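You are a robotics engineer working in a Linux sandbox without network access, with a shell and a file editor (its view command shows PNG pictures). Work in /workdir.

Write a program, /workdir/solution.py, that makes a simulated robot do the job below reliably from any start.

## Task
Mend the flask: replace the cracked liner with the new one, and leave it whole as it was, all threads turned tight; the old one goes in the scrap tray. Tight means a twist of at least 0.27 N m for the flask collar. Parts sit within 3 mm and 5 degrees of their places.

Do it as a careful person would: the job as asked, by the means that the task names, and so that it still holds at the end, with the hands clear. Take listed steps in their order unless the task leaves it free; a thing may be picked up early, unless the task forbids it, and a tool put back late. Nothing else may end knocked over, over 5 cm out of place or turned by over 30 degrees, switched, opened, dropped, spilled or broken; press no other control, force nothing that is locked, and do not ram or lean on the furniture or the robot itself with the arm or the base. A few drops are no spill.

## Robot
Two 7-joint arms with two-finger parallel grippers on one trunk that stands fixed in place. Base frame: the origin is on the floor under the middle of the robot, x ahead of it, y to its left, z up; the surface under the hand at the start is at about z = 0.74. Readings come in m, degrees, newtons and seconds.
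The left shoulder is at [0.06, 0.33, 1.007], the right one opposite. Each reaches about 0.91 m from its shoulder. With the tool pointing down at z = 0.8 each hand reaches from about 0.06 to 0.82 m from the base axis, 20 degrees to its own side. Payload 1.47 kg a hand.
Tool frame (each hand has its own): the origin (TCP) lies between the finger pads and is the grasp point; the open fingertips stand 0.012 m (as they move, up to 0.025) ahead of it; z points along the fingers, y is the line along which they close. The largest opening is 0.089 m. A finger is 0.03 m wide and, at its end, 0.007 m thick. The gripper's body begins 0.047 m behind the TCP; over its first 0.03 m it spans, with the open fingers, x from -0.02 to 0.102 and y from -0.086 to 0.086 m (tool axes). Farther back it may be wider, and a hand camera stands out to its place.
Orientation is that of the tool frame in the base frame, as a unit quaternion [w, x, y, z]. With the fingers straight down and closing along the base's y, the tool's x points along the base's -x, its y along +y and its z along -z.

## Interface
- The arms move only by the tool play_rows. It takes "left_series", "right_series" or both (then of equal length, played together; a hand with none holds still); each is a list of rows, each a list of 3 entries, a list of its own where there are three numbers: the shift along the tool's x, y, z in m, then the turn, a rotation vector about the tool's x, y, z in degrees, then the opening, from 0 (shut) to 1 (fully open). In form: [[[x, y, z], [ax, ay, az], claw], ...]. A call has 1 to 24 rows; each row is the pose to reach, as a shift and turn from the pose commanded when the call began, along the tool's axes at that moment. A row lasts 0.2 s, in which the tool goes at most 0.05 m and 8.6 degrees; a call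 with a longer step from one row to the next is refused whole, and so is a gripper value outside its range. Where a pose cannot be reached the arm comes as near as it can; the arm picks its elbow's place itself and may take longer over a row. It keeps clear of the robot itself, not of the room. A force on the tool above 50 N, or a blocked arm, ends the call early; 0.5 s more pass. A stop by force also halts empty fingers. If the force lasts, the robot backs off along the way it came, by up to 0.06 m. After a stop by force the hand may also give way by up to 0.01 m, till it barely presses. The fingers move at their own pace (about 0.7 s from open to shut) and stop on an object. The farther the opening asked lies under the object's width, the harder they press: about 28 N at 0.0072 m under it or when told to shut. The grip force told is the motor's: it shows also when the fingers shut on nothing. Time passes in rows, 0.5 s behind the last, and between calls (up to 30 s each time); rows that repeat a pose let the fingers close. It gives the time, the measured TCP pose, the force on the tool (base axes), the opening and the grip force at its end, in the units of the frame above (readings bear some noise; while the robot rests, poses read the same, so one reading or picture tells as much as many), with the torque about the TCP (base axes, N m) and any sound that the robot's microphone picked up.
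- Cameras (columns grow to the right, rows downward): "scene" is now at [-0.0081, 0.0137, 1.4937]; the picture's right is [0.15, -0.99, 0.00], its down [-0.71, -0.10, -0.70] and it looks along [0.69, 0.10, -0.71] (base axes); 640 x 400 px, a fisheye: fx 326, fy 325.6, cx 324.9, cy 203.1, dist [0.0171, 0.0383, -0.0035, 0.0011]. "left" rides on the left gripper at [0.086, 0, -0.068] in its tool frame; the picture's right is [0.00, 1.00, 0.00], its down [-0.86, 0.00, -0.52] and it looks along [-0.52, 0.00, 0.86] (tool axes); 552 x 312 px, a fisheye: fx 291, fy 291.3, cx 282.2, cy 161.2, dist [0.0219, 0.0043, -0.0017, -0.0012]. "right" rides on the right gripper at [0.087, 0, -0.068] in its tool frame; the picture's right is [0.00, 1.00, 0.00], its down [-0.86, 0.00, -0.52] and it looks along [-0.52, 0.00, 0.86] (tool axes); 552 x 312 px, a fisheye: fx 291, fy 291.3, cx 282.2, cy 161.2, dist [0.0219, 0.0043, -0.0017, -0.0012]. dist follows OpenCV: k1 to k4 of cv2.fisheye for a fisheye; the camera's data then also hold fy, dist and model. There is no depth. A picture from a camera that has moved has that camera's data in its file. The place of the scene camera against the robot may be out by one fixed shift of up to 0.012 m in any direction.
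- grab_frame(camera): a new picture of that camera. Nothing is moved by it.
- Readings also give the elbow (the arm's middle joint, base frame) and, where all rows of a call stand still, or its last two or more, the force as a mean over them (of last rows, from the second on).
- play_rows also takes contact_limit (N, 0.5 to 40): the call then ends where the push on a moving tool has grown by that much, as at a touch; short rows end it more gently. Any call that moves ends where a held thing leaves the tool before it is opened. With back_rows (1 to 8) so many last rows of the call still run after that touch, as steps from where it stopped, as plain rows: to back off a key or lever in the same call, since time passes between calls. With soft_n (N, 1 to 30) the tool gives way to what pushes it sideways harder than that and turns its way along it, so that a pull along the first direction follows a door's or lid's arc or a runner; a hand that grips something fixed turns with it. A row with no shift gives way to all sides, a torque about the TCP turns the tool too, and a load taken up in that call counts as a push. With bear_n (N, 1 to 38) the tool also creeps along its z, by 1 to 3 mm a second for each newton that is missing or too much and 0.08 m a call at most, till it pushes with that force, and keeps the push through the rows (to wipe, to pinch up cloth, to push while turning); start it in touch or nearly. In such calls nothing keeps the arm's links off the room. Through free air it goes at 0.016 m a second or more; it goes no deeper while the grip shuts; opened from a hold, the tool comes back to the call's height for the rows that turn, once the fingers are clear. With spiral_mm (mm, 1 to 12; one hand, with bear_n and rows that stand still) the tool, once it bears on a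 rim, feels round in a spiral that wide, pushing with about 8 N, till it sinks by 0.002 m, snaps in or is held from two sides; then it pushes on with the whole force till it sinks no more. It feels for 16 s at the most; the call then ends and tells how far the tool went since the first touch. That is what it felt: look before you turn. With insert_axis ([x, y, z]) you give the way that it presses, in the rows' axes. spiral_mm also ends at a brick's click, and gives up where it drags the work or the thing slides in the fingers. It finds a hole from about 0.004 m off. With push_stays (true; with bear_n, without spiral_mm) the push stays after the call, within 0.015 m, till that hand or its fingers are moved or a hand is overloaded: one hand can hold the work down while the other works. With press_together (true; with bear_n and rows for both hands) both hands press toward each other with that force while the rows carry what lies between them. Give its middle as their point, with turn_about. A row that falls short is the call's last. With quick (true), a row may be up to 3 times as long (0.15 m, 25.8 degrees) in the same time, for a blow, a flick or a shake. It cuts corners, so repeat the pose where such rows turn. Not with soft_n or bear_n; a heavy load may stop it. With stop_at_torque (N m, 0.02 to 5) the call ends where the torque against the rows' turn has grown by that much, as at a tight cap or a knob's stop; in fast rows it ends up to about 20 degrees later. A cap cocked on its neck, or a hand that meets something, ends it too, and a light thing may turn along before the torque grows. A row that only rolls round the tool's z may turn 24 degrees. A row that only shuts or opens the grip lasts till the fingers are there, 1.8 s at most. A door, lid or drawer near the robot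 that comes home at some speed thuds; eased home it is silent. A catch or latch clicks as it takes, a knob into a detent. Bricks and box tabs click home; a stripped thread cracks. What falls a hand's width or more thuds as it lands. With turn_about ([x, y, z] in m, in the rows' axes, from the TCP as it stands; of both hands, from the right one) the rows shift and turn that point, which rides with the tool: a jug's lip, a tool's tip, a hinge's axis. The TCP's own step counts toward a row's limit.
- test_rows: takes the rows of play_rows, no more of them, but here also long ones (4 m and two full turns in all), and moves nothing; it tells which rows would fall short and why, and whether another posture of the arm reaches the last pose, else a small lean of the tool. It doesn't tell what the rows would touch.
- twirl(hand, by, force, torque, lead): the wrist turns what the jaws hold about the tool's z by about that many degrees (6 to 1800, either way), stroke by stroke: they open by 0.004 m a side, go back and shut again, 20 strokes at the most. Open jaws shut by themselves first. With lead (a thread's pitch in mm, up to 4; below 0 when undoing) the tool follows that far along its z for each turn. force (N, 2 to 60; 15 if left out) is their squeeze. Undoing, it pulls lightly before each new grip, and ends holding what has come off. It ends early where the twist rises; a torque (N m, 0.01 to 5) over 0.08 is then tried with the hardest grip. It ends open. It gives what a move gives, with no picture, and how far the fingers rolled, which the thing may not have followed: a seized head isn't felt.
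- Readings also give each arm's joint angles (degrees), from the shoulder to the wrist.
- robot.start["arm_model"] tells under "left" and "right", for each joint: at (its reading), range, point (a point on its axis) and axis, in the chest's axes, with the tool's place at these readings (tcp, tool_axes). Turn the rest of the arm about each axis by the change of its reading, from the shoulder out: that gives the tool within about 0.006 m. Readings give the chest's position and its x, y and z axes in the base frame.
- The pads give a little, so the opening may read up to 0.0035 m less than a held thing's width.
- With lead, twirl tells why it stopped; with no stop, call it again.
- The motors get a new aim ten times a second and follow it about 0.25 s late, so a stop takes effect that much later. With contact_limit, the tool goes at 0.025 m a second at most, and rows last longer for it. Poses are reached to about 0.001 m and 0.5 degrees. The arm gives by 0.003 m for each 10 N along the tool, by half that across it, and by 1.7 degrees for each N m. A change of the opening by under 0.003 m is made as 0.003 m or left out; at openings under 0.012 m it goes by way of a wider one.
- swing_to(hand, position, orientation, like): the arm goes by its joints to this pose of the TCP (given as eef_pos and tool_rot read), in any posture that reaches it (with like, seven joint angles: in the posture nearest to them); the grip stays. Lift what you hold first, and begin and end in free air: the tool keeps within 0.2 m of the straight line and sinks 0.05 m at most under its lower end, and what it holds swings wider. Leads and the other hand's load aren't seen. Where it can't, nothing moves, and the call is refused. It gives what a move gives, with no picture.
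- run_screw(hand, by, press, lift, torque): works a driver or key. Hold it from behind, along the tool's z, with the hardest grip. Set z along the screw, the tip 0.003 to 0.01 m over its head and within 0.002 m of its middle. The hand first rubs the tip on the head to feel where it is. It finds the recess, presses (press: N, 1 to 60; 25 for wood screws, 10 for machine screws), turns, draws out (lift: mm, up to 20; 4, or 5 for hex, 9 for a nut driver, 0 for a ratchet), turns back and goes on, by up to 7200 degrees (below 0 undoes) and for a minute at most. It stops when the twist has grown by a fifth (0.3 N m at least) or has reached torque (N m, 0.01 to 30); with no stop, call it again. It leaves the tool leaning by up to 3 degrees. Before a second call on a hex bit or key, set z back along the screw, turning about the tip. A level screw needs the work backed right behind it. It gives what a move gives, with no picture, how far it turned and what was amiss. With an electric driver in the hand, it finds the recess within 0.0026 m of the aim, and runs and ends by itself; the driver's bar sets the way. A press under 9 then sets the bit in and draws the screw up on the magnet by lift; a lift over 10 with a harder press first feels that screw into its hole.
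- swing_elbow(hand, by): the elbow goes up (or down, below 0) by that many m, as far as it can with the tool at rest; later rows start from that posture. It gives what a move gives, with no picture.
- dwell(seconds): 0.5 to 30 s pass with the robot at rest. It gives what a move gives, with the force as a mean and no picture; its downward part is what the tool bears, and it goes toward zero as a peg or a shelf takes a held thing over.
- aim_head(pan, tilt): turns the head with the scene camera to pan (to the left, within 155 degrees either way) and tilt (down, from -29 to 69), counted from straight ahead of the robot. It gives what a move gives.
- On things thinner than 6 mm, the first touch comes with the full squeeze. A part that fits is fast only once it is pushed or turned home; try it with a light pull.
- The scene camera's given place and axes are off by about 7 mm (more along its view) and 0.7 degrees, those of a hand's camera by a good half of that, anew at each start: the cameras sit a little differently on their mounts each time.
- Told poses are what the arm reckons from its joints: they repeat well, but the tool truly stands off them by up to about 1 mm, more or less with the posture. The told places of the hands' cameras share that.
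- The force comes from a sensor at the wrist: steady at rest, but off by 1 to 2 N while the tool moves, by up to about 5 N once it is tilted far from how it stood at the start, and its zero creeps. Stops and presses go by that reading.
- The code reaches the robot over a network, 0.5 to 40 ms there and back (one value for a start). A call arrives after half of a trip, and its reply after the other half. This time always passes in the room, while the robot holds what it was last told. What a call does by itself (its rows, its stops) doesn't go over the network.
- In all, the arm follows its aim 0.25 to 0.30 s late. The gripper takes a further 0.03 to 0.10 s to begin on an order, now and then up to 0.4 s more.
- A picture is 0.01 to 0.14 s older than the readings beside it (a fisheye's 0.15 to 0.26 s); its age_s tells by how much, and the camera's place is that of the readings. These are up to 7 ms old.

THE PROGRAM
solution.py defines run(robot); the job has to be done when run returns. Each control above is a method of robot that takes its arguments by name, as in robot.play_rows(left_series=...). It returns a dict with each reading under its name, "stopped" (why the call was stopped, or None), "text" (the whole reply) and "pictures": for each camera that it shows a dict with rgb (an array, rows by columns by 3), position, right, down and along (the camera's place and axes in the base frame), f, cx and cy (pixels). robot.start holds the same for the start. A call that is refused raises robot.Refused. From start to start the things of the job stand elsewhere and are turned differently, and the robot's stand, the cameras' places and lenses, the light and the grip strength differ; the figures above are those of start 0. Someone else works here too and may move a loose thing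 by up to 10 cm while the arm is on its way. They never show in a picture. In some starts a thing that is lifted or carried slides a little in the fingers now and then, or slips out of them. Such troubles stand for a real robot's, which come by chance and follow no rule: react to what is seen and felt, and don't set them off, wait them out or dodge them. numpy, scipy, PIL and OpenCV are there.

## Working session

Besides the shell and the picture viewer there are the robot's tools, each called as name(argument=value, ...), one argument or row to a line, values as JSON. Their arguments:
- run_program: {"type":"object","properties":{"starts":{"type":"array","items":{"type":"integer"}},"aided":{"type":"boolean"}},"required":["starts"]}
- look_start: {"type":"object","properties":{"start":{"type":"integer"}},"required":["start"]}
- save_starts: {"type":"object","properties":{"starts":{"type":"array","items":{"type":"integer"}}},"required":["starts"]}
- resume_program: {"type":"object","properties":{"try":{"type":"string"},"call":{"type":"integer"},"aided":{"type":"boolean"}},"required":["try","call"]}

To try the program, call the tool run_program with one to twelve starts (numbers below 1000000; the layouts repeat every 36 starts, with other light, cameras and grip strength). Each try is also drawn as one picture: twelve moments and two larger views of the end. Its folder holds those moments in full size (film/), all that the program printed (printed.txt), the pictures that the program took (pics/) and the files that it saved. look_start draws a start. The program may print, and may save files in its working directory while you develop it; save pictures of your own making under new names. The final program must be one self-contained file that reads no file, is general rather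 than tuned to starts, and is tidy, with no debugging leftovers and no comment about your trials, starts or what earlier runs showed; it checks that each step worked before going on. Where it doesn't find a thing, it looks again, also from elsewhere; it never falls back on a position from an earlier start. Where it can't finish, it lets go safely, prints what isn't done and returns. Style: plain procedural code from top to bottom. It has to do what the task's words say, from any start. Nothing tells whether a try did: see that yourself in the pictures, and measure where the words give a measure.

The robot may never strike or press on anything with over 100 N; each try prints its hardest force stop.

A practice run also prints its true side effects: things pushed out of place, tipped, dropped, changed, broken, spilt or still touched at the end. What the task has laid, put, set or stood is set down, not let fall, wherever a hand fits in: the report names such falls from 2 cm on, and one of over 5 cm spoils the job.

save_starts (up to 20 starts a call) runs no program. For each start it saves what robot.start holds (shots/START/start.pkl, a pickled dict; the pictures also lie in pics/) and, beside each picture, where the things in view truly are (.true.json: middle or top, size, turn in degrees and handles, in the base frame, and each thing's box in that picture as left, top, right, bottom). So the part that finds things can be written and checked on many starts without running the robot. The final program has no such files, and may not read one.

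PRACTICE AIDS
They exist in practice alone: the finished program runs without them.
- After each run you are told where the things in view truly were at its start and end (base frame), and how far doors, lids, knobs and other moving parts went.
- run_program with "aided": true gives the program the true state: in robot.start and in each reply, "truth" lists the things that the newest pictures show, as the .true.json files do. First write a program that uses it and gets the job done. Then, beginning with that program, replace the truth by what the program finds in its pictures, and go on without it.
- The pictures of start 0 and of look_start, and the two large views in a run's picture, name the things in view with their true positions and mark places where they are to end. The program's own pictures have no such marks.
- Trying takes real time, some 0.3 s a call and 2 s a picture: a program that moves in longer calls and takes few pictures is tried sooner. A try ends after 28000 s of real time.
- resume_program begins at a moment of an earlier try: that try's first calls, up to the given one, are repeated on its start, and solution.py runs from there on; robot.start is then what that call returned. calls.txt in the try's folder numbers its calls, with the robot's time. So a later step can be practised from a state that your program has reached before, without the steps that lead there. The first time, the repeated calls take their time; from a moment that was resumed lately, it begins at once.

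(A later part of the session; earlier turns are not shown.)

```bash
cd /workdir && cat src/e_move.py src/f_plan.py src/g_right.py
```

```text
# ---------------------------------------------------------------- moving

def tool(hand):
    w, x, y, z = now.reading[hand + '_tool_rot']
    return np.array(now.reading[hand + '_eef_pos'], float), Rotation.from_quat([x, y, z, w]).as_matrix()


def width(hand):
    return now.reading[hand + '_gripper_width']


def pointing(degrees, lean=0):
    """Fingers down, with the camera on the side of this bearing; leaning lifts the fingertips toward that side."""
    return frame(heading(degrees) * np.sin(np.radians(lean)) - UP * np.cos(np.radians(lean)), heading(degrees))


def sideways(degrees, lift=0):
    """Fingers level, or lifted by an angle, and the camera on top, for a hand that comes from this bearing."""
    return frame(UP * np.tan(np.radians(lift)) - heading(degrees), UP)


def outward(p, hand='left'):
    return bearing(p - SHOULDER[hand])


def move(hand, p, R=None, step=0.04, touch=None, **options):
    """Moves the tool straight to a pose, ending at a touch of so many newtons. Tells whether it got there."""
    p0, R0 = now.aim[hand]
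    R = R0 if R is None else R
    shift, spin = (p - p0) @ R0, Rotation.from_matrix(R0.T @ R).as_rotvec(degrees=True)
    count = int(np.ceil(max(np.linalg.norm(shift) / step, np.linalg.norm(spin) / 7.5, 1) - 1e-6))
    shares = np.arange(1, min(count, 24) + 1) / count
    rows = [[(shift * s).tolist(), (spin * s).tolist(), now.opening[hand] / WIDE] for s in shares]
    if touch:
        options['contact_limit'] = touch
    now.reading = now.robot.play_rows(**{hand + '_series': rows}, **options)
    share = shares[-1]
    if now.reading['stopped'] and shift @ shift > 1e-8:
        share = (tool(hand)[0] - p0) @ (p - p0) / (shift @ shift)
    now.aim[hand] = p0 + share * (p - p0), R0 @ turn(spin * share)
    astray = (np.linalg.norm(tool(hand)[0] - now.aim[hand][0]) > 0.012
              or np.linalg.norm(tool(hand)[1] - now.aim[hand][1]) > 0.2)
    if astray:
        now.aim[hand] = tool(hand)
    check_hold(hand)
    if now.reading['stopped'] or astray:
        return False
    return count <= 24 or move(hand, p, R, step, **options)


def check_hold(hand):
    held = now.held[hand]
    if held and ('left the' in (now.reading['stopped'] or '') or width(hand) < held.width - 0.008):
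        now.held[hand] = None
        raise Astray('the %s left the hand' % held.thing)


def shift_by(hand, offset, **options):
    return move(hand, now.aim[hand][0] + offset, **options)


def rise_to(z, **options):
    p = now.aim['left'][0]
    return p[2] >= z or move('left', at_height(p, z), **options)


def arm_pose(hand, joints):
    """The tool's position and orientation at these joint angles."""
    start = now.robot.start
    model = start['arm_model'][hand]
    turns = turn(unit(np.array(model['axis'])) * (joints - np.array(model['at']))[:, None])
    p, R = np.array(start['chest position']), np.array(start['chest axes']).T
    for point, Q in zip(np.array(model['point']), turns):
        p, R = p + R @ (point - Q @ point), R @ Q
    return p + R @ model['tcp'], R @ np.array(model['tool_axes']).T


def posture(hand, p, R, like=None):
    """Joint angles near to like that reach a pose, or None."""
    if like is None:
        like = [-outward(p), -10, 0, 110, 0, 70, wrap(bearing(R[:, 0]) - outward(p))]
    low, high = (np.array(now.robot.start['arm_model'][hand]['range']) + [8, -8]).T
    like = np.clip(like, low + 1, high - 1)

    def misses(joints):
        q, Q = arm_pose(hand, joints)
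        return np.concatenate([1000 * (q - p), 300 * Rotation.from_matrix(Q @ R.T).as_rotvec(), 0.01 * (joints - like)])

    result = least_squares(misses, like, bounds=(low, high), max_nfev=60)
    return result.x if np.linalg.norm(result.fun[:6]) < 1 else None


def swing(hand, p, R, like=None):
    """Takes a hand through free air to a pose, in a posture well inside the joints' ranges."""
    joints = posture(hand, p, R, like)
    if joints is None:
        return False
    x, y, z, w = Rotation.from_matrix(R).as_quat().tolist()
    try:
        now.reading = now.robot.swing_to(hand=hand, position=[float(v) for v in p], orientation=[w, x, y, z],
                                         like=joints.tolist())
    except now.robot.Refused:
        return False
    now.aim[hand] = tool(hand) if now.reading['stopped'] else (np.array(p, float), R)
    return not now.reading['stopped']


def grip(hand, opening):
    now.opening[hand] = min(opening, WIDE)
    now.reading = now.robot.play_rows(**{hand + '_series': [[[0, 0, 0], [0, 0, 0], now.opening[hand] / WIDE]]})


def release(hand, opening):
    now.held[hand] = None
    grip(hand, opening)


def pause():
    now.reading = now.robot.dwell(seconds=0.5)


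def load():
    """The weight on the left wrist, up to a constant."""
    pause()
    return -now.reading['left_mean force'][2]


def look(camera):
    pause()
    picture = now.robot.grab_frame(camera=camera)['pictures'][camera]
    if camera == 'scene':
        return develop(picture)
    return remounted(develop(picture, tool(camera), width(camera)), now.mount[camera])


# ---------------------------------------------------------------- places and paths

def from_tray(points):
    """How far points lie outside the tray's rim; below zero inside it."""
    along = heading(now.tray.bearing)
    offset = points - now.tray.middle
    a, b = np.abs(offset @ along) - TRAY[0], np.abs(offset @ np.cross(UP, along)) - TRAY[1]
    return np.hypot(np.maximum(a, 0), np.maximum(b, 0)) + np.minimum(np.maximum(a, b), 0)


def from_line(points, a, b):
    way = (b - a)[..., :2]
    offset = (points - a)[..., :2]
    share = np.clip((offset * way).sum(-1) / ((way * way).sum(-1) + 1e-9), 0, 1)
    return np.linalg.norm(offset - share[..., None] * way, axis=-1)


def bare_spots(radius):
    """Points of the table with at least this much bare table around them."""
    return ground_grid(TABLE)[::2, ::2][ndimage.distance_transform_edt(now.bare)[::2, ::2] * CELL > radius]


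def obstacles(but=()):
    """What stands about, the flask and the right hand at it, as upright cylinders (x, y, radius, top)."""
    things = [(origin, extent(t)[0], origin[2] + extent(t)[2]) for t, origin in now.places.items() if t not in but]
    if 'flask' not in but:
        things += [(now.flask, 0.045, TABLE + max(extent(t)[2] for t in now.stack)),
                   (now.flask + 0.07 * heading(now.handle), 0.025, TABLE + 0.115)]
    if 'right hand' not in but and apart(tool('right')[0], now.flask) < 0.1:
        across = heading(now.side + 90)
        things += [(now.flask + back * heading(now.side) + aside * across, radius, TABLE + top)
                   for back, aside, radius, top in ((0.015, 0.04, 0.025, 0.1), (0.015, -0.04, 0.025, 0.1),
                                                    (0.07, 0.055, 0.035, 0.11), (0.07, -0.055, 0.035, 0.11),
                                                    (0.08, 0, 0.045, 0.19), (0.14, 0, 0.07, 0.19),
                                                    (0.21, 0, 0.07, 0.19), (0.28, 0, 0.07, 0.25))]
    return np.array([(p[0], p[1], radius, top) for p, radius, top in things]).reshape(-1, 4)


def hand_hull(opening):
    """Points on the outside of a hand, in its tool frame: twelve on the fingers, then its body and wrist."""
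    fingers = [(x, side * (opening / 2 + out), z) for x in (-0.015, 0.015) for side in (-1, 1)
               for out, z in ((0.007, finger_reach(opening)), (0.017, 0.005), (0.025, -0.02))]
    body = np.mgrid[-0.02:0.03:3j, -0.086:0.086:9j, -0.047:-0.077:2j].reshape(3, -1).T
    camera = np.mgrid[0.054:0.102:3j, -0.035:0.035:3j, -0.047:-0.077:2j].reshape(3, -1).T
    wrist = [circle(r, z, 0.03)[0] for r, z in ((0.055, -0.11), (0.055, -0.16), (0.09, -0.2), (0.135, -0.245))]
    return np.concatenate([fingers, body, camera] + wrist)


def left_hull():
    """Points on the outside of the left hand and of what it holds, in its tool frame."""
    held, points = now.held['left'], hand_hull(width('left'))
    if not held:
        return points
    rims = np.concatenate([circle(r, h, 0.015)[0] for r, h in profile(held.thing).T])
    return np.concatenate([points, held.origin + rims @ frame(held.axis, np.array([0.1, 0.9, 0.2])).T])


def room_around(points, cylinders):
    """The least gap between points and upright cylinders."""
    x, y, radius, top = cylinders.T
    return np.maximum(np.hypot(points[:, :1] - x, points[:, 1:2] - y) - radius, points[:, 2:] - top).min(initial=1)


def clear_height(p, R):
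    """The height at which the left hand, with what it holds, is well clear of all that stands near this place."""
    points = at_height(p, 0) + left_hull() @ R.T
    x, y, radius, top = obstacles().T
    near = np.hypot(points[:, :1] - x, points[:, 1:2] - y) < radius + 0.025
    return (np.where(near, top + 0.02, TABLE + 0.05).max(1) - points[:, 2]).max()


def go_to(p, R):
    """Brings the left hand to a pose from above, over all that is in its way, turning it as its wrist allows."""
    if not now.held['left'] and apart(now.aim['left'][0], p) > 0.05:
        rise_to(1.03)
        swing('left', at_height(p, max(p[2], 1.03)), R)
    p0, R0 = now.aim['left']
    roll = wrap(bearing(R[:, 0]) - outward(p)) - now.reading['left_joint angles'][6] + outward(p) - outward(p0)
    roll += wrap(bearing(R[:, 0]) - bearing(R0[:, 0]) - roll)
    lean = Rotation.from_matrix(R0.T @ turn(-UP * roll) @ R).as_rotvec(degrees=True)
    legs = int(np.ceil(max((apart(p0, p) - 0.012) / 0.07, (abs(roll) - 5) / 90, (np.linalg.norm(lean) - 5) / 90, 0)))
    poses = [(p0 + s * (p - p0), turn(UP * roll * s) @ R0 @ turn(lean * s)) for s in np.linspace(0, 1, 3 * legs + 1)]
    heights = ndimage.maximum_filter1d([max(clear_height(*pose), min(p0[2], p[2])) for pose in poses], 7)
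    if legs:
        rise_to(heights[0], step=0.02)
    for q, Q in [(at_height(q, z), Q) for (q, Q), z in zip(poses, heights)][3::3] + [(p, R)]:
        if not move('left', q, Q, step=0.025):
            break
    else:
        if abs(now.reading['left_joint angles'][4]) < 75:
            return
    rise_to(1.1, step=0.02)
    if not (swing('left', at_height(p, max(p[2], 1.1)), R) and move('left', p, R, step=0.025)):
        raise Stuck('the left hand could not get to where it was needed')


def hand_bearing(thing, origin):
    """The bearing for the left hand's camera that leaves most room for taking a thing here, and that room."""
    way, cylinders = ways(thing), obstacles([thing])
    hull = hand_hull(max(way.gape, 0.06)) + [0, way.beside, 0]
    rolls = np.arange(-140, 141, 10)
    room = np.array([room_around(origin + UP * way.grip + hull @ pointing(outward(origin) + roll).T, cylinders)
                     for roll in rolls])
    handy = now.reading['left_joint angles'][6] if now.held['left'] else -90
    best = (np.minimum(room, 0.035) - 2e-5 * np.abs(rolls - handy)).argmax()
    return outward(origin) + rolls[best], room[best]


def work_spot(avoid=None):
    """A clear place for the flask that both hands reach well, as far as need be from a point to avoid."""
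    spots = bare_spots(0.055)
    shoulder = at_height(SHOULDER['right'], TABLE)
    wrists = spots + 0.15 * unit(shoulder - spots)
    good = ((spots[:, 0] > 0.36) & (from_tray(spots) > 0.09) & (from_tray(wrists) > 0.07)
            & (np.linalg.norm(spots - shoulder, axis=1) > 0.5))
    for thing, origin in now.places.items():
        good &= from_line(origin, spots, wrists) > (0.19 if part_of(thing) == 'liner' else 0.13)
    cost = np.linalg.norm(spots - [0.44, 0.08, TABLE], axis=1)
    good &= cost < 0.2
    if avoid is not None:
        cost -= 5 * np.minimum(from_line(avoid, spots, wrists), 0.25)
    if not good.any():
        raise Stuck('there is no clear spot to work at')
    return spots[good][cost[good].argmin()]


def parking_room(thing, spots):
    """By how much a thing on these spots keeps clear of the right arm, of other things and of their ways."""
    tall = part_of(thing) == 'liner'
    room = [from_line(spots, now.flask, now.flask + heading(now.side)) - 0.19, spots[..., 1] - now.flask[1] + 0.02]
    if tall:
        room.append(from_line(spots, now.flask, now.home) - 0.17)
    for other, origin in now.places.items():
        gap = 0.17 if tall or part_of(other) == 'liner' else extent(thing)[0] + extent(other)[0] + 0.045
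        room.append(np.linalg.norm((spots - origin)[..., :2], axis=-1) - gap)
        if tall and part_of(other) == 'liner':
            room += [from_line(spots, now.flask, origin) - 0.13, from_line(origin, now.flask, spots) - 0.13]
    return np.min(room, axis=0)


def parking_spot(thing, lean=None):
    """A spot of bare table near the flask with room for a thing and for the hand, also if that leans by so much."""
    radius, foot, _ = extent(thing)
    tall = part_of(thing) == 'liner'
    nearest, farthest = (0.45, 0.66) if lean is not None else (0.40, 0.72) if tall else (0.27, 0.60)
    spots = bare_spots(max(radius + 0.025, 0.05))
    reach = np.linalg.norm((spots - SHOULDER['left'])[:, :2], axis=1)
    spots = spots[(reach > nearest) & (reach < farthest)]
    cost = np.linalg.norm(spots - now.flask, axis=1) + 20 * np.maximum(-parking_room(thing, spots), 0)
    for spot in spots[np.argsort(cost)[:600]]:
        if lean is None:
            hand_room = 0.03 if tall else hand_bearing(thing, spot - UP * foot)[1]
        else:
            hulls = [hand_hull(WIDE) @ pointing(outward(spot), degrees).T for degrees in (lean, -25)]
            hand_room = room_around(spot + UP * 0.03 + np.concatenate(hulls), obstacles())
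        if hand_room > 0.015:
            return spot
    raise Stuck('there is no room to put the %s down' % thing)


# ---------------------------------------------------------------- the survey

def fold_away(hand):
    """Swings an arm aside. The right one turns its wrist over only there, far from the things on the table."""
    if hand == 'left':
        return swing('left', np.array([0.22, 0.68, 1.15]), pointing(335), [-65, -20, 0, 110, 0, 90, -90])
    if abs(now.reading['right_joint angles'][4] - SIDE_POSTURE[4]) > 70:
        swing('right', np.array([0.30, -0.55, 1.15]), pointing(137), [-40, -20, 0, 110, 0, 90, -170])
    return swing('right', np.array([0.62, -0.43, 1.12]), sideways(170, 22), SIDE_POSTURE)


def look_down(x, y):
    """A picture straight down on this point from well above everything."""
    rise_to(1.08)
    p, R = np.array([x - 0.04, y, 1.13]), pointing(0, 31)
    if not swing('left', p, R):
        move('left', p, R)
    return look('left')


def look_over_table():
    """A picture from the head, with both arms out of its way."""
    rise_to(1.08)
    fold_away('left')
    fold_away('right')
    now.reading = now.robot.aim_head(pan=12, tilt=52)
    return look('scene')


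def spot_tray(scene, near):
    """Finds the tray in the head's picture, or else in one from the left hand."""
    now.tray = find_tray(scene, near)
    if now.tray.score < 0.3:
        now.tray = find_tray(look_down(0.48, -0.05), near)
    if now.tray.score < 0.3:
        raise Stuck('the scrap tray was not found')


def find_flask(scene, views):
    """Finds the whole flask and its handle in the head's picture, or else in those from the left hand."""
    for chosen in ([scene], views):
        origin, score = search(chosen, WHOLE, np.array([0.6, 0.05, TABLE]), 0.45)
        if score > 0.5:
            now.flask = origin
            now.handle = handle_bearing([(v, search([v], WHOLE, origin, 0.03)[0]) for v in [scene] + views[-2:]])
            return
    raise Stuck('the flask was not found standing whole')


def survey():
    """Finds the flask, the tray, the bare table and the likeliest place of the new liner."""
    scene = look_over_table()
    views = [look_down(x, y) for x, y in LOOKOUTS[:4]]
    find_flask(scene, views)
    now.places['new liner'] = search(views, ['liner'], np.array([0.64, 0.38, TABLE + 0.001]), 0.28, [now.flask])[0]
    now.bare = bare_table(views[0], np.array([0.42, 0.52, TABLE])) | bare_table(views[3], np.array([0.4, 0.16, TABLE]))
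    spot_tray(scene, now.flask)
    park_left()


def park_left():
    rise_to(1.08)
    go_to(np.array([0.40, 0.52, 1.13]), pointing(0, 31))


# ---------------------------------------------------------------- the right hand and the shell

def right_to(z, back, lift=0, **options):
    """Moves the right hand to a height, so far short of the flask's axis."""
    R = sideways(now.side, lift)
    return move('right', at_height(now.flask, z) - back * R[:, 2], R, **options)


def outer_parts():
    return [name for name in WHOLE if name in now.stack]


def spot_flask():
    """A picture from the right hand and the flask's place in it; no place if it is not about where it should be."""
    view = look('right')
    origin, score = search([view], outer_parts(), now.flask, 0.1)
    return view, origin if score > 0.25 and apart(origin, now.flask) < 0.04 else None


def reach_for_shell():
    """Brings the open right hand down beside the flask, clear of its handle, and learns on the way how its camera
    sits. Tells whether the flask stood where it had been seen."""
    sides = outward(now.flask, 'right') + 180 + np.array(sorted(range(-60, 91, 3), key=abs))
    for now.side in sides[np.abs(wrap(sides - now.handle)) >= 90]:
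        if swing('right', at_height(now.flask + 0.11 * heading(now.side), 1.07), sideways(now.side, 22), SIDE_POSTURE):
            break
    else:
        raise Stuck('the right hand does not reach the flask')
    now.mount['right'], sightings = np.zeros(6), []
    for veer, z, roll in ((0, 0.92, 10), (22, 0.91, -45), (0, 0.88, 0)):
        side = now.side + veer
        move('right', at_height(now.flask + 0.105 * heading(side), z), sideways(side) @ turn([0, 0, roll]))
        sightings.append(spot_flask())
        if sightings[-1][1] is None:
            return False
    now.mount['right'], now.flask, score = mounting_error(sightings, outer_parts())
    front = at_height(now.flask + 0.075 * heading(now.side), SIDE_GRIP)
    move('right', front + UP * 0.02, sideways(now.side, -DIP))
    return score > 0.25 and move('right', front, touch=5, step=0.004) and face_shell()


def face_shell():
    """Looks at the flask from just before it and lines the open right hand up with it. Tells whether it is there."""
    origin = spot_flask()[1]
    if origin is None:
        return False
    now.flask = origin
    return move('right', at_height(now.flask + 0.065 * heading(now.side), SIDE_GRIP))


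def grasp_shell(dip):
    """Closes the right hand on the shell, which stands between or just before its fingers. Tells whether it has it."""
    release('right', WIDE)
    for _ in range(3):
        at = at_height(now.flask + (0.002 + 0.0006 * dip) * heading(now.side), SIDE_GRIP)
        if move('right', at, sideways(now.side, -dip), touch=3, step=0.004):
            grip('right', 0)
            if abs(width('right') - 0.0794) < 0.003:
                now.held['right'] = SimpleNamespace(thing='flask', width=width('right'))
                return True
            grip('right', WIDE)
        move('right', at_height(now.flask + 0.075 * heading(now.side), SIDE_GRIP), sideways(now.side, -DIP), step=0.01)
        if not face_shell():
            break
    return False


def hold_shell(dip):
    if not grasp_shell(dip):
        raise Stuck('the right hand did not get hold of the shell')


def carry_flask(to, side, high=False):
    """Carries the flask just above the table and sets it down, with the right hand on this side of it."""
    hand = at_height(to + 0.006 * heading(side), SIDE_GRIP)
    for _ in range(4):
        hold_shell(DIP)
        # Once it is lifted the hand needs less dip, which keeps its wrist away from a joint's end.
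        lift, dip = (0.045, 0) if high or from_tray(np.linspace(now.flask, to, 20)).min() < 0.06 else (0.018, 4)
        try:
            move('right', now.aim['right'][0] + UP * lift, sideways(now.side, -dip), step=0.01)
            if not move('right', hand + UP * lift, sideways(side, -dip), step=0.02):
                raise Stuck('the flask could not be carried')
            if all(move('right', hand + UP * z, sideways(side, -DIP), step=0.002, touch=3) for z in (0.006, -0.012)):
                raise Stuck('the flask found no table under it')
        except Astray:
            pass
        finally:
            p, R = tool('right')
            turned = wrap(bearing(-R[:, 2]) - now.side)
            now.side, now.handle = now.side + turned, now.handle + turned
            now.flask = at_height(p - 0.006 * heading(now.side), TABLE)
        # A flask that has slid down in the grip hangs on a finger by its handle till the hand is lowered.
        release('right', WIDE)
        move('right', at_height(p, SIDE_GRIP), sideways(now.side, -DIP), step=0.002, touch=6)
        if apart(now.flask, to) < 0.01 and abs(wrap(now.side - side)) < 5:
            return
    raise Stuck('the flask keeps slipping')


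def withdraw_right():
    """Opens the right hand and takes it back from the flask and up."""
    release('right', WIDE)
    if apart(now.aim['right'][0], now.flask) < 0.07:
        move('right', at_height(now.flask + 0.075 * heading(now.side), now.aim['right'][0][2] + 0.003), step=0.01)
    back = now.flask + 0.11 * heading(now.side)
    move('right', at_height(back, max(now.aim['right'][0][2], 0.90)), step=0.02)
    move('right', at_height(back, 1.07), sideways(now.side, 22))
    fold_away('right')


def set_up_flask():
    for _ in range(3):
        if reach_for_shell() and grasp_shell(DIP):
            break
        withdraw_right()
        survey()
    else:
        raise Stuck('the right hand did not get to the flask')
    now.home, now.home_handle = now.flask, now.handle
    spot = work_spot()
    carry_flask(spot, outward(spot, 'right') + 180)
    hold_shell(0)


def calibrate_left():
    """Learns how the left camera sits, and the flask's exact place, by circling over the flask."""
    for _ in range(2):
        now.mount['left'], sightings = np.zeros(6), []
        for roll, z in ((150, 1.02), (60, 1.02), (-30, 1.02), (-120, 1.02), (-120, 1.10), (60, 1.10)):
            go_to(at_height(now.flask, z), pointing(outward(now.flask) + roll))
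            view = look('left')
            sightings.append((view, search([view], WHOLE, now.flask, 0.02)[0]))
        now.mount['left'], origin, score = mounting_error(sightings, WHOLE)
        if score > 0.45 and apart(origin, now.flask) < 0.012:
            now.flask = origin
            return
    raise Stuck('the left camera does not show the flask where it stands')


def regain_shell():
    """Has the right hand hold the shell again, if it had left it."""
    if not now.held['right']:
        park_left()
        if not reach_for_shell():
            raise Stuck('the flask is not where it was left')
        hold_shell(0)


def put_flask_back():
    """Carries the flask to where it stood, and looks whether it stands there whole."""
    park_left()
    for _ in range(3):
        regain_shell()
        carry_flask(now.home, now.side + wrap(now.home_handle - now.handle))
        withdraw_right()
        find_flask(look_over_table(), [look_down(x, y) for x, y in LOOKOUTS[2:4]])
        if apart(now.flask, now.home) < 0.05:
            return
    raise Stuck('the flask did not stay in its place')
```

```bash
cd /workdir && cat src/h_left.py src/i_recover.py
```

```text
# ---------------------------------------------------------------- the left hand and the loose parts

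def hand_pose(thing, origin):
    """The left hand's orientation for taking or standing a thing here."""
    if part_of(thing) == 'liner':
        return pointing(outward(origin), LEAN)
    return pointing(now.side if apart(origin, now.flask) < 0.02 else hand_bearing(thing, origin)[0])


def note_held(thing, origin, axis):
    """Notes a thing's pose in the left hand, whose fingers have centred it or, of the seal, its wall."""
    p, R = tool('left')
    beside = 0.0214 - width('left') / 2 if ways(thing).beside else 0
    middle = (origin + axis * mid_height(thing) - p) @ R * [1, 0, 1] + [0, beside, 0]
    axis = unit(axis @ R * [1, 0, 1])
    now.held['left'] = SimpleNamespace(thing=thing, width=width('left'), origin=middle - axis * mid_height(thing),
                                       axis=axis)
    now.places.pop(thing, None)
    now.stack = [t for t in now.stack if t != thing]


def held_origin():
    p, R = tool('left')
    return p + R @ now.held['left'].origin


def take(thing, origin, axis, at, R, size):
    """Lowers the left hand to a point where a thing is so wide, grips it and lifts it clear."""
    way = ways(thing)
    gape = way.gape + size - way.width
    above = at + 0.05 * (axis if axis[2] > 0.8 else UP)
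    grip('left', gape)
    go_to(above, R)
    move('left', at, touch=3, step=0.004)
    if np.linalg.norm(now.aim['left'][0] - at) < 0.004:
        grip('left', 0)
    if abs(width('left') - size) > 0.0045 or now.opening['left']:
        grip('left', gape)
        move('left', above, step=0.01)
        raise Astray('the %s could not be gripped' % thing)
    note_held(thing, origin, axis)
    on_flask = apart(at, now.flask) < 0.025
    if on_flask and thing == 'collar':
        unscrew()
    shift_by('left', UP * 0.012, step=0.002)
    shift_by('left', UP * (way.entry if on_flask else 0.01), step=0.008)


def take_standing(thing, origin):
    way, R = ways(thing), hand_pose(thing, origin)
    take(thing, origin, UP, origin + UP * way.grip + way.beside * R[:, 1], R, way.width)


def unscrew():
    for _ in range(3):
        now.reading = now.robot.twirl(hand='left', by=-1500, force=25, lead=-3)
        now.aim['left'] = tool('left')
        if 'come off' in now.reading['text']:
            return
    release('left', ways('collar').gape)
    raise Stuck('the collar did not come off')


def set_down(spot, R):
    """Lowers what the left hand holds onto a spot, by touch, and lets go. Gives where its middle then is."""
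    held = now.held['left']
    middle = R @ (held.origin + held.axis * mid_height(held.thing))
    p = at_height(spot - middle, spot[2] - (left_hull() @ R.T)[:, 2].min())
    go_to(p + UP * 0.03, R)
    for _ in range(2):
        if move('left', p - UP * 0.012, step=0.002, touch=2):
            raise Stuck('the %s found nothing to stand on' % held.thing)
        if now.aim['left'][0][2] < p[2] + 0.005:
            break
    if now.aim['left'][0][2] > p[2] + 0.02:
        raise Stuck('something is in the way of the %s' % held.thing)
    release('left', ways(held.thing).gape + held.width - ways(held.thing).width)
    return p + middle


def stand(spot):
    """Stands what the left hand holds on a spot and looks whether it stays there."""
    held = now.held['left']
    origin = spot - UP * extent(held.thing)[1]
    R = hand_pose(held.thing, origin)
    set_down(spot, swivel(R @ held.axis, UP) @ R)
    now.places[held.thing] = origin
    if held.thing == 'seal':
        # The ring may cling to the finger inside it. Pushed down and toward its middle, the finger comes free.
        shift_by('left', 0.003 * R[:, 1] - UP * 0.007, step=0.001, touch=20)
    move('left', at_height(now.aim['left'][0], origin[2] + ways(held.thing).grip + 0.06), step=0.012)
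    if not see_standing(held.thing, 0.01) > ways(held.thing).sure:
        raise Astray('the %s did not stay standing' % held.thing)


def see_standing(thing, radius):
    """Looks for a thing that should stand within radius of its noted place, notes the new one and gives the match."""
    others = [origin for t, origin in now.places.items() if t != thing] + [now.flask] * (radius > 0.05)
    now.places[thing], score = search([look('left')], [part_of(thing)], now.places[thing], radius,
                                      [p for p in others if apart(p, now.places[thing]) > 0.07])
    return score


def locate(thing):
    """Finds a standing thing from well above it and again from close by, till both looks agree."""
    way = ways(thing)
    grip('left', max(way.gape, 0.06))
    for _ in range(3):
        R = hand_pose(thing, now.places[thing])
        go_to(now.places[thing] + UP * (way.grip + 0.06) - 0.1 * R[:, 2], R)
        if see_standing(thing, 0.13) < 0.35:
            break
        origin = now.places[thing]
        if not is_handy(thing, origin):
            break
        go_to(origin + UP * (way.grip + 0.06), hand_pose(thing, origin))
        if see_standing(thing, 0.01) > way.sure and apart(now.places[thing], origin) < 0.012:
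            return
    raise Astray('the %s does not stand where it should' % thing)


def is_handy(thing, origin):
    """Whether the left hand has the room and the reach to take a thing that stands here."""
    R = hand_pose(thing, origin)
    at = origin + UP * ways(thing).grip + ways(thing).beside * R[:, 1]
    return (room_around(at + hand_hull(ways(thing).gape) @ R.T, obstacles([thing])) > 0.003
            and posture('left', at + UP * 0.06, R) is not None)


def fetch(thing):
    locate(thing)
    take_standing(thing, now.places[thing])


def see_top(names):
    """The origin of these topmost parts of the flask, seen by the left hand from above."""
    top = now.flask + UP * extent(names[-1])[2]
    grip('left', 0.07)
    go_to(top + UP * 0.055, pointing(now.side))
    return look_at_top(names)


def look_at_top(names):
    view = look('left')
    view.floor = TABLE + extent(names[-1])[2] - 0.02
    return search([view], names, now.flask, 0.005)[0]


def see_held():
    """Measures how the part sits in the left hand. A slide, and more so a tilt, has to show clearly to be believed."""
    held = now.held['left']
    names, height = [part_of(held.thing)], ways(held.thing).grip - 0.015
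    view = look('left')
    p, R = view.tool
    level = frame(held.axis, np.array([1.0, 0, 0]))

    def pose(x):
        axis = turn([0, x[3], 0]) @ held.axis
        return p + R @ (held.origin + level @ x[:3] + height * (held.axis - axis)), R @ axis

    def scored(start, spread, doubt):
        x = start + fit(lambda d: [(view, names, *pose(start + d))], spread, (5, 3, 2))
        return match(view, outline(names, *pose(x), view.eye))[0] - doubt, x

    shifts = np.mgrid[-8:9, :1, -15:6].reshape(3, -1).T * 0.0012
    guesses = [scored(np.zeros(4), [0.003, 0.001, 1e-5, 0.01], 0)]
    for tilt in (0, -16, -8, 8, 16):
        shape = outline(names, *pose(np.array([0, 0, 0, tilt])), view.eye)
        start = np.array([*shifts[match(view, shape, shifts @ (R @ level).T, 1.5).argmax()], tilt])
        guesses.append(scored(start, [0.004, 0.001, 0.004, 3 if tilt else 0.01], 0.22 if tilt else 0.07))
    origin, axis = pose(max(guesses, key=lambda g: g[0])[1])
    held.origin, held.axis = (origin - p) @ R, axis @ R


def press_top(thing, origin):
    """Presses on a part's top with the fingertips. Tells whether it is then at its proper height."""
    way = ways(thing)
    top = at_height(origin, TABLE + extent(thing)[2] + finger_reach(way.span))
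    rise_to(top[2] + 0.03, step=0.01)
    move('left', top + UP * 0.03, pointing(now.side))
    grip('left', way.span)
    if not move('left', top - UP * 0.007, step=0.002, touch=3):
        now.reading = now.robot.play_rows(left_series=[[[0, 0, 0], [0, 0, 0], way.span / WIDE]] * 8, bear_n=way.push)
        now.aim['left'] = tool('left')[0], now.aim['left'][1]
    proud = tool('left')[0][2] - top[2]
    rise_to(top[2] + 0.03, step=0.01)
    return -0.0045 < proud < 0.002


# ---------------------------------------------------------------- things that have gone astray

def close_looks(top):
    """Three pictures, all round, from close above this highest point that a thing may have."""
    short = max(apart(top, SHOULDER['left']) - 0.66, 0)
    p = top + UP * (0.075 + short / 2) - short * heading(outward(top))
    views = []
    for roll in (-120, 0, 120):
        R = frame(top - UP * 0.05 - p, heading(outward(top) + roll))
        go_to(at_height(p, max(p[2], clear_height(p, R))), R)
        views.append(look('left'))
    return views


def seek(thing, near):
    """Looks for a thing on the flask and from ever farther round near. Gives its pose, or None."""
    radius, foot, top = extent(thing)
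    grip('left', WIDE)
    if apart(near, now.flask) < 0.12:
        views = close_looks(now.flask + UP * (top + max(ways(thing).entry, 0.04)))
        for view in views:
            view.floor = TABLE + extent('shell')[2] + 0.002
        found = search_freely(views, thing, perched_poses(thing, now.flask), 0.02)
        if found.score > 0.55:
            return found
    empty = []
    for x, y in [near[:2]] + sorted(LOOKOUTS, key=lambda spot: apart(spot, near)):
        view = without(look_down(x, y), obstacles())
        for _ in range(2):
            rough = search_freely([view], thing, resting_poses(thing, [min(x, 0.72), y, TRAY_FLOOR]), 0.2, empty)
            if rough.score < 0.35:
                break
            spot = at_height(rough.middle, TRAY_FLOOR)
            empty.append(spot)
            if apart(spot, SHOULDER['left']) > 0.9 or spot[0] < 0.22:
                continue
            try:
                views = [without(v, obstacles()) for v in close_looks(spot + UP * (max(top - foot, 2 * radius) + 0.01))]
            except Stuck:
                continue
            found = search_freely(views, thing, resting_poses(thing, spot), 0.02)
            if found.score > ways(thing).sure and found.weight > 0:
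                return found
    return None


def is_on_edge(thing, found):
    return thing == 'seal' and found.axis[2] <= 0.8


def is_on_flask(found):
    return apart(found.middle, now.flask) < 0.05


def possible_grips(thing, found):
    """Grips (point, orientation, width) on a thing: from its top if it stands or leans a little, else by a waist.
    For a seal on its edge they are the poses from which it can be pushed over."""
    way, (radii, heights), axis = ways(thing), profile(thing), found.axis
    if is_on_edge(thing, found):
        return [(found.middle + UP * (0.012 + finger_reach(0)) - 0.025 * R[:, 1], R, 0)
                for R in [pointing(bearing(axis) + degrees) for degrees in (-110, -90, -70, 70, 90, 110)]]
    ground = found.origin[2] + lowest(thing, axis)
    grips = []
    leans = [LEAN] if part_of(thing) == 'liner' else [0] if thing == 'seal' else [0, LEAN]
    for roll in range(-180, 180, 20) if axis[2] > 0.7 else ():
        for R in [swivel(UP, axis) @ pointing(outward(found.middle) + roll, lean) for lean in leans]:
            grips.append((found.origin + axis * way.grip + way.beside * R[:, 1], R, way.width))
    bearings = [bearing(axis)] if abs(axis[2]) < 0.97 else outward(found.middle) + np.arange(-135, 136, 45)
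    for waist in () if is_on_flask(found) else way.waists:
        size = 2 * np.interp(waist, heights, radii)
        for R in [pointing(degrees, lean) for degrees in bearings for lean in (-25, -10, 10, 30, 50)]:
            at = found.origin + axis * waist - 0.01 * R[:, 2]
            grips.append((at_height(at, max(at[2], ground + 0.002 - (hand_hull(size) @ R.T)[:, 2].min())), R, size))
    return grips


def lean_to_stand(axis):
    """The lean of the hand at which a thing stands upright whose axis in the tool frame is this one."""
    return (np.degrees(np.arctan2(axis[0], -axis[2])) + 20) % 360 - 20


def best_grip(thing, found, tried, but=()):
    """Of the untried grips with room and within reach, the one that brings a thing nearest to upright; or None."""
    rated = []
    for at, R, size in possible_grips(thing, found):
        if any(np.linalg.norm(at - p) < 0.015 and np.linalg.norm(R - Q) < 0.3 for p, Q, _ in tried):
            continue
        hull = at + hand_hull(min(ways(thing).gape + size - ways(thing).width, WIDE)) @ R.T
        body = (hull[12:] - found.origin) @ frame(found.axis, np.array([0.9, 0.3, 0.2]))
        room = room_around(hull, obstacles(['flask'] if is_on_flask(found) else but))
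        if room > 0.003 and not within(thing, body, 0.004).any():
            lean = lean_to_stand(found.axis @ R) if size else 0
            rated.append((lean - 1000 * min(room, 0.03), at, R, size))
    for _, at, R, size in sorted(rated, key=lambda r: r[0]):
        if posture('left', at, R) is not None:
            return at, R, size
    return None


def set_right(thing, found, at, R, size):
    """Takes a thing and sets it down on a clear spot: upright, or lying if the hand cannot lean that far."""
    grip('left', WIDE)
    rise_to(1.03)
    swing('left', at_height(at, max(at[2] + 0.1, 1.03)), R, posture('left', at, R))
    take(thing, found.origin, found.axis, at, R, size)
    needed, most = lean_to_stand(now.held['left'].axis), ways(thing).lean
    lean = min(needed if needed < most + 30 else needed - 90 + ways(thing).lies[0], most)
    if needed < LEAN + 5:
        spot = parking_spot(thing)
        stand(spot)
        return spot
    spot = parking_spot(thing, lean)
    R = pointing(outward(spot), lean)
    level = pointing(outward(spot), -10)
    go_to(at_height(spot, clear_height(spot, level)), level)
    set_down(spot, R)
    shift_by('left', -0.05 * R[:, 2], step=0.01)
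    return spot


def push_over(at, R):
    """Tips over the seal where it stands on its edge."""
    grip('left', 0)
    go_to(at + UP * 0.03, R)
    if move('left', at, step=0.004, touch=3):
        shift_by('left', 0.033 * R[:, 1], step=0.004, touch=4)


def strip_finger():
    """Feels whether the seal hangs on a finger, and if so rubs it off on the table. Tells whether it did hang there."""
    grip('left', 0)
    if width('left') < 0.004:
        return False
    note_held('seal', tool('left')[0] - UP * ways('seal').grip, UP)
    try:
        stand(parking_spot('seal'))
    except Astray:
        pass
    now.places.pop('seal', None)
    return True


def make_room(thing, found, tried):
    """Takes away what keeps the left hand from a thing: the right hand, another part or the flask."""
    others = sorted(now.places, key=lambda other: apart(now.places[other], found.middle))
    for but in [['right hand']] + [[other] for other in others] + [['right hand', 'flask']]:
        if best_grip(thing, found, tried, but):
            break
    else:
        if not best_grip(thing, found, tried, others + but):
            raise Stuck('the hand cannot get at the %s' % thing)
        if others and apart(now.places[others[0]], found.middle) < apart(now.flask, found.middle):
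            but = others[:1]
    if 'flask' in but:
        regain_shell()
        spot = work_spot(found.middle)
        carry_flask(spot, outward(spot, 'right') + 180, high=True)
        hold_shell(0)
    elif 'right hand' in but:
        withdraw_right()
    else:
        move_aside(but[0], thing, found)


def move_aside(other, thing, found):
    """Parks another part away from a thing that has gone astray."""
    try:
        fetch(other)
        now.places[thing] = at_height(found.middle, TABLE - extent(thing)[1])
        try:
            stand(parking_spot(other))
        finally:
            del now.places[thing]
    except Astray:
        recover(other)


def put_right(thing, found, tried):
    """Takes one step toward having a thing stand where the hand can take it. Gives where it should then be."""
    origin = found.middle - UP * mid_height(thing)
    if found.axis[2] > 0.985 and parking_room(thing, origin) > -0.04 and is_handy(thing, origin):
        now.places[thing] = origin
    elif thing == 'seal' and apart(origin, now.flask) < 0.006:
        go_to(now.flask + UP * 0.25, pointing(now.side))
        if press_top(thing, origin):
            now.stack.append(thing)
    elif chosen := best_grip(thing, found, tried):
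        tried.append(chosen)
        if not is_on_edge(thing, found):
            return set_right(thing, found, *chosen)
        push_over(*chosen[:2])
    else:
        make_room(thing, found, tried)
    return origin


def recover(thing):
    """Finds a thing that has gone astray and stands it on the table. A seal round the neck is pressed back instead."""
    near, holding, tried = now.places.pop(thing, now.aim['left'][0]), bool(now.held['right']), []
    now.stack = [t for t in now.stack if t != thing]
    grip('left', max(width('left'), ways(thing).gape))
    rise_to(1.05, step=0.02)
    for _ in range(14):
        if thing == 'seal' and strip_finger():
            near = now.aim['left'][0]
        elif found := seek(thing, near):
            try:
                near = put_right(thing, found, tried)
            except Astray:
                near = now.places.pop(thing, now.aim['left'][0])
        elif now.held['right']:
            withdraw_right()
            near = now.flask + 0.13 * heading(now.side)
        else:
            raise Stuck('the %s was not found' % thing)
        if thing in now.places or thing in now.stack:
            return regain_shell() if holding else None
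    raise Stuck('the %s could not be stood up' % thing)
```

```bash
cd /workdir && cat src/j_job.py; cat tmp/fn.sh; cat tmp/lg.sh; cat tmp/stat.py; ls runs | tail -15
```

```text
# ---------------------------------------------------------------- taking the flask apart

def check_spare():
    try:
        locate('new liner')
    except Astray:
        recover('new liner')


def take_off(thing):
    """Takes the topmost part off the flask and stands it on the table."""
    for _ in range(7):
        try:
            if thing == 'seal':
                take_seal()
            else:
                take_standing(thing, see_top([part_of(thing)]))
            stand(parking_spot(thing))
        except Astray:
            recover(thing)
        if thing in now.places:
            return
    raise Stuck('the %s did not come off' % thing)


def take_seal():
    """The seal squashes in a grip once it is off the neck, so it has to leave the neck held by its wall. The right
    hand slides it up round a left finger that stands on the neck and holds the liner down."""
    way, R = ways('seal'), pointing(now.side + 90)
    grip('left', 0.06)
    go_to(now.flask + UP * (way.grip + 0.085), R)
    unloaded = load()
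    release('right', WIDE)
    right_to(SIDE_GRIP, 0.075)
    right_to(TABLE + 0.173, 0.075, 15)
    grip('right', 0.065)
    if right_to(TABLE + 0.173, 0.012, 15, touch=2, step=0.004):
        grip('right', 0.0395)
    if 0.0405 < width('right') < 0.047:
        move('left', now.flask + UP * (way.grip + 0.06) + way.beside * R[:, 1])
        at = look_at_top(['liner']) + UP * (way.grip + way.rest) + way.beside * R[:, 1]
        grip('left', way.gape)
        move('left', at + UP * 0.008, step=0.01)
        move('left', at - UP * 0.006, step=0.001, touch=2)
        shift_by('right', UP * 0.005, step=0.001)
        shift_by('right', UP * 0.016, step=0.002, touch=5)
        grip('left', 0)
    grip('right', 0.065)
    right_to(now.aim['right'][0][2], 0.075, 15)
    grip('right', WIDE)
    right_to(SIDE_GRIP, 0.075)
    hold_shell(0)
    if abs(width('left') - way.width) < 0.003:
        note_held('seal', tool('left')[0] - UP * way.grip, UP)
        shift_by('left', UP * 0.012, step=0.002)
        if load() < unloaded + 1.3:
            return
        shift_by('left', -UP * 0.012, step=0.001, touch=4)
    release('left', way.gape)
    raise Astray('the seal did not come free')


# ---------------------------------------------------------------- building it up

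def put_on(thing):
    for _ in range(7):
        try:
            insert(thing)
        except Astray:
            recover(thing)
        if thing in now.stack:
            return
    raise Stuck('the %s did not go into its place' % thing)


def insert(thing):
    """Fetches a part, lowers it into its place in the flask and makes it fast. If it won't go in, stands it aside."""
    way = ways(thing)
    target, anchor = see_top(way.guide), tool('right')[0]
    fetch(thing)
    held, R = now.held['left'], hand_pose(thing, now.flask)
    go_to(target + UP * (way.entry + 0.025) - R @ held.origin, R)
    for tries in (1, 16, 16):
        see_held()
        target, anchor = at_height(target + tool('right')[0] - anchor, TABLE), tool('right')[0]
        R = swivel(R @ held.axis, UP) @ R
        move('left', target + UP * (way.entry + 0.004) - R @ held.origin, R, step=0.005)
        if lower_in(thing, tries):
            break
        shift_by('left', UP * (way.entry + 0.025 + TABLE - held_origin()[2]), step=0.005)
    else:
        return stand(parking_spot(thing))
    release('left', way.gape)
    if thing == 'collar':
        screw_tight()
    if not press_top(thing, target):
        raise Astray('the %s does not sit in its place' % thing)
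    now.stack.append(thing)


def lower_in(thing, tries):
    """Lowers the lined-up part. Where it meets a rim, it is lifted and tried again a little aside, in ever wider
    circles. Tells whether it went down to its rest."""
    way = ways(thing)
    middle, level, count = None, 1.0, 0
    for _ in range(tries):
        if middle is not None:
            count += 1
            shift_by('left', UP * 0.004, step=0.004)
            aside = middle + 0.8 * way.play * np.sqrt(count) * heading(137.5 * count)
            if not move('left', at_height(aside, now.aim['left'][0][2]), step=0.002, touch=5):
                return False
        shift_by('left', UP * (TABLE + way.rest - 0.005 - held_origin()[2]), step=0.003 if middle is None else 0.002,
                 touch=3)
        proud = held_origin()[2] - TABLE - way.rest
        if proud < 0.002:
            return True
        if proud < level - 0.0012:
            middle, level, count = now.aim['left'][0], proud, 0
    return False


def screw_tight():
    way = ways('collar')
    move('left', at_height(now.aim['left'][0], TABLE + way.grip + way.rest), step=0.004, touch=3)
    for _ in range(4):
        now.reading = now.robot.twirl(hand='left', by=1500, force=25, lead=3, torque=0.42)
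        now.aim['left'] = tool('left')
        if 'torque asked' in now.reading['text'] and stands_twist():
            return
    raise Astray('the collar did not get tight')


def stands_twist():
    """Tries the collar with a slow turn in the hardest grip. Tells whether it stands more than the twist asked for."""
    grip('left', 0)
    rows = [[[0, 0, 0], [0, 0, 0.4 * k], 0] for k in range(1, 25)]
    now.reading = now.robot.play_rows(left_series=rows, stop_at_torque=0.36)
    tight = 'torque grew' in (now.reading['stopped'] or '')
    grip('left', ways('collar').gape)
    now.aim['left'] = tool('left')
    return tight


# ---------------------------------------------------------------- clearing up

def scrap_old_liner():
    """Stands the old liner in the tray, as near to its middle as the hand reaches."""
    for _ in range(7):
        spot_tray(look_over_table(), now.tray.middle)
        if from_tray(now.places['old liner']) < -0.03:
            return
        offsets = np.linspace(-0.07, 0.07, 15)
        spots = at_height(now.tray.middle, TRAY_FLOOR) + offsets[:, None] * heading(now.tray.bearing)
        reach = np.linalg.norm((spots - SHOULDER['left'])[:, :2], axis=1)
        before_flask = np.array([min(now.flask[0] - 0.16, 0.45), now.flask[1], 1.0])
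        try:
            fetch('old liner')
            go_to(before_flask, pointing(outward(before_flask), LEAN))
            stand(spots[(np.abs(offsets) + 10 * np.maximum(reach - 0.72, 0)).argmin()])
        except Astray:
            recover('old liner')
            if now.held['right'] or apart(now.flask, now.home) > 0.05:
                put_flask_back()
    raise Stuck('the old liner did not stay in the tray')


def let_go():
    """Sets down what the hands hold and takes them away."""
    if now.held['left']:
        try:
            spot = parking_spot(now.held['left'].thing)
            set_down(spot, hand_pose(now.held['left'].thing, spot))
        except (Stuck, Astray, now.robot.Refused) as trouble:
            print('The left hand could not set down what it held: %s.' % trouble)
            now.held['left'] = None
    rise_to(1.08, step=0.02)
    fold_away('left')
    if now.flask is not None and apart(tool('right')[0], now.flask) < 0.15:
        now.held['right'] = None
        move('right', at_height(now.aim['right'][0], SIDE_GRIP), step=0.002, touch=3)
        withdraw_right()


def run(robot):
    hands = ('left', 'right')
    now.robot, now.reading = robot, robot.start
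    now.aim = {hand: tool(hand) for hand in hands}
    now.opening = {hand: WIDE for hand in hands}
    now.held = {hand: None for hand in hands}
    now.mount = {hand: np.zeros(6) for hand in hands}
    now.flask, now.places = None, {}
    now.stack = ['shell', 'old liner', 'seal', 'collar', 'stopper', 'cup']

    steps = [('find the things', survey), ('take hold of the flask', set_up_flask),
             ('measure the flask', calibrate_left), ('look at the new liner', check_spare)]
    steps += [('take off the ' + t, take_off, t) for t in ('cup', 'stopper', 'collar', 'seal', 'old liner')]
    steps += [('fit the ' + t, put_on, t) for t in ('new liner', 'seal', 'collar', 'stopper', 'cup')]
    steps += [('put the flask back', put_flask_back), ('scrap the old liner', scrap_old_liner)]
    for i, (_, step, *arguments) in enumerate(steps):
        try:
            step(*arguments)
        except (Stuck, Astray, robot.Refused) as trouble:
            print('Stopped: %s. Not done: %s.' % (trouble, ', '.join(s[0] for s in steps[i:])))
            let_go()
            return
    print('The flask is mended and the old liner is in the scrap tray.')
slipb () 
{ 
    cp tmp/hooks_base.py dev/hooks.py;
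    echo "_SALT, _P, _MAX = $1, $2, $3" >> dev/hooks.py;
    cat dev/exp_slip.py >> dev/hooks.py;
    ./build.sh dev $4;
    cp tmp/hooks_base.py dev/hooks.py
}
expb() { cp tmp/hooks_base.py dev/hooks.py; echo "$2" >> dev/hooks.py; [ -n "$1" ] && cat dev/$1 >> dev/hooks.py; ./build.sh dev $3; cp tmp/hooks_base.py dev/hooks.py; }
ev() { for d in $(ls -d runs/$1_start* | sort -t t -k3 -n); do echo -n "${d##*start}: "; grep -E "SLIP|!! rec|recovered|let_go|room$|pushed|aside|withdrew|above 50|overload|too (high|large)|Traceback|blocked" $d/log.txt | sed 's/  */ /g; s/ left the hand//; s/^ *[0-9]* //; s/!! //; s/recover \(.*\) the \1/rec \1/; s/recovered.*/ok/' | cut -c1-70 | tr '\n' '|' | cut -c1-${2:-700}; echo; done; }
#!/bin/bash
# lg.sh run [from-pattern] [width]
f=/workdir/runs/$1/log.txt
sed -n "/${2:-.}/,\$p" $f | sed -e "s/play_rows //; s/'//g; s/stopped in row [0-9]* //; s/  */ /g" | cut -c1-${3:-190}
import re, glob, sys, numpy as np
nums = lambda s: [float(x) for x in re.findall(r'-?\d+\.?\d*(?:e-?\d+)?', s)]
SURE = dict(cup=.8, stopper=.8, collar=.6, seal=.75, liner=.5, shell=.4)
for d in sorted(glob.glob('/workdir/runs/%s_start*' % sys.argv[1]), key=lambda s: int(s.split('start')[1])):
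    out = []; stage = ''; pecks = 0
    try: L = open(d + '/log.txt').read().split('\n')
    except OSError: print(d, 'no log'); continue
    for l in L:
        if '== ' in l and 'stand' not in l and 'carry' not in l: stage = l.split('== ')[1][:22].replace('take_off', 'off').replace('put_on', 'on')
        if "touch ['shift_by', 'lower_in']" in l: pecks += 1
        if ' held v' in l:
            m = re.search(r'held (v\d+) (.*) moved \[(.*?)\] tilt (\S+) (?:err \[(.*?)\] tilt (\S+))?', l)
            x = nums(m[3]); e = nums(m[5]) if m[5] else None
            bad = e and max(map(abs, e)) > 2.5
            if max(map(abs, x)) > 4 or float(m[4]) > 3 or bad: out.append('%s %s moved%s t%s %s' % (m[1], m[2], x, m[4], 'ERR%s t%s' % (e, m[6]) if bad else ''))
        elif ' search v' in l:
            s = float(re.search(r'score (\S+)', l)[1]); m = re.search(r'err \[(.*?)\]', l); w = l.split(); e = max(map(abs, nums(m[1])[:2])) if m else 0
            if w[-1] == 'see_standing' and float(w[6]) < 0.05: odd = s < SURE[w[4]] or e > 3
            elif w[-1] == 'look_at_top': odd = s < 0.45 or e > 2
            else: odd = s < 0.35 or e > 25
            if odd: out.append('%s %s %s s%.2f e%s' % (w[-1][:8], w[3], w[4], s, nums(m[1])[:2] if m else ''))
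        elif ' lower_in ' in l:
            if pecks > 1 or 'False' in l: out.append('%s %s x%d' % (stage, 'in' if 'True' in l else 'NOT', pecks))
            pecks = 0
        elif any(k in l for k in ('press_top False', 'REFUSED', 'HOOK', 'swing False', 'Traceback', '!!', 'twist False', 'let_go', 'recovered')): out.append(stage + ': ' + l[6:70].strip())
        elif 'play_rows' in l or 'swing_to' in l:
            if 'stands_twist' not in l and "['press_top'" not in l: out.append(stage + ': ' + re.sub(r"['\[\]]", '', l[6:]).replace('play_rows', '').strip()[:100])
    print(d.split('start')[1] + ' t%s:' % [l for l in L if '#' in l[:8]][-1].split()[0], ' | '.join(out)[:int(sys.argv[2]) if len(sys.argv) > 2 else 900])
055_start99
056_start94
057_start93
058_start100
058_start101
058_start102
058_start103
058_start104
058_start105
058_start106
058_start107
058_start108
058_start109
058_start110
058_start111
```

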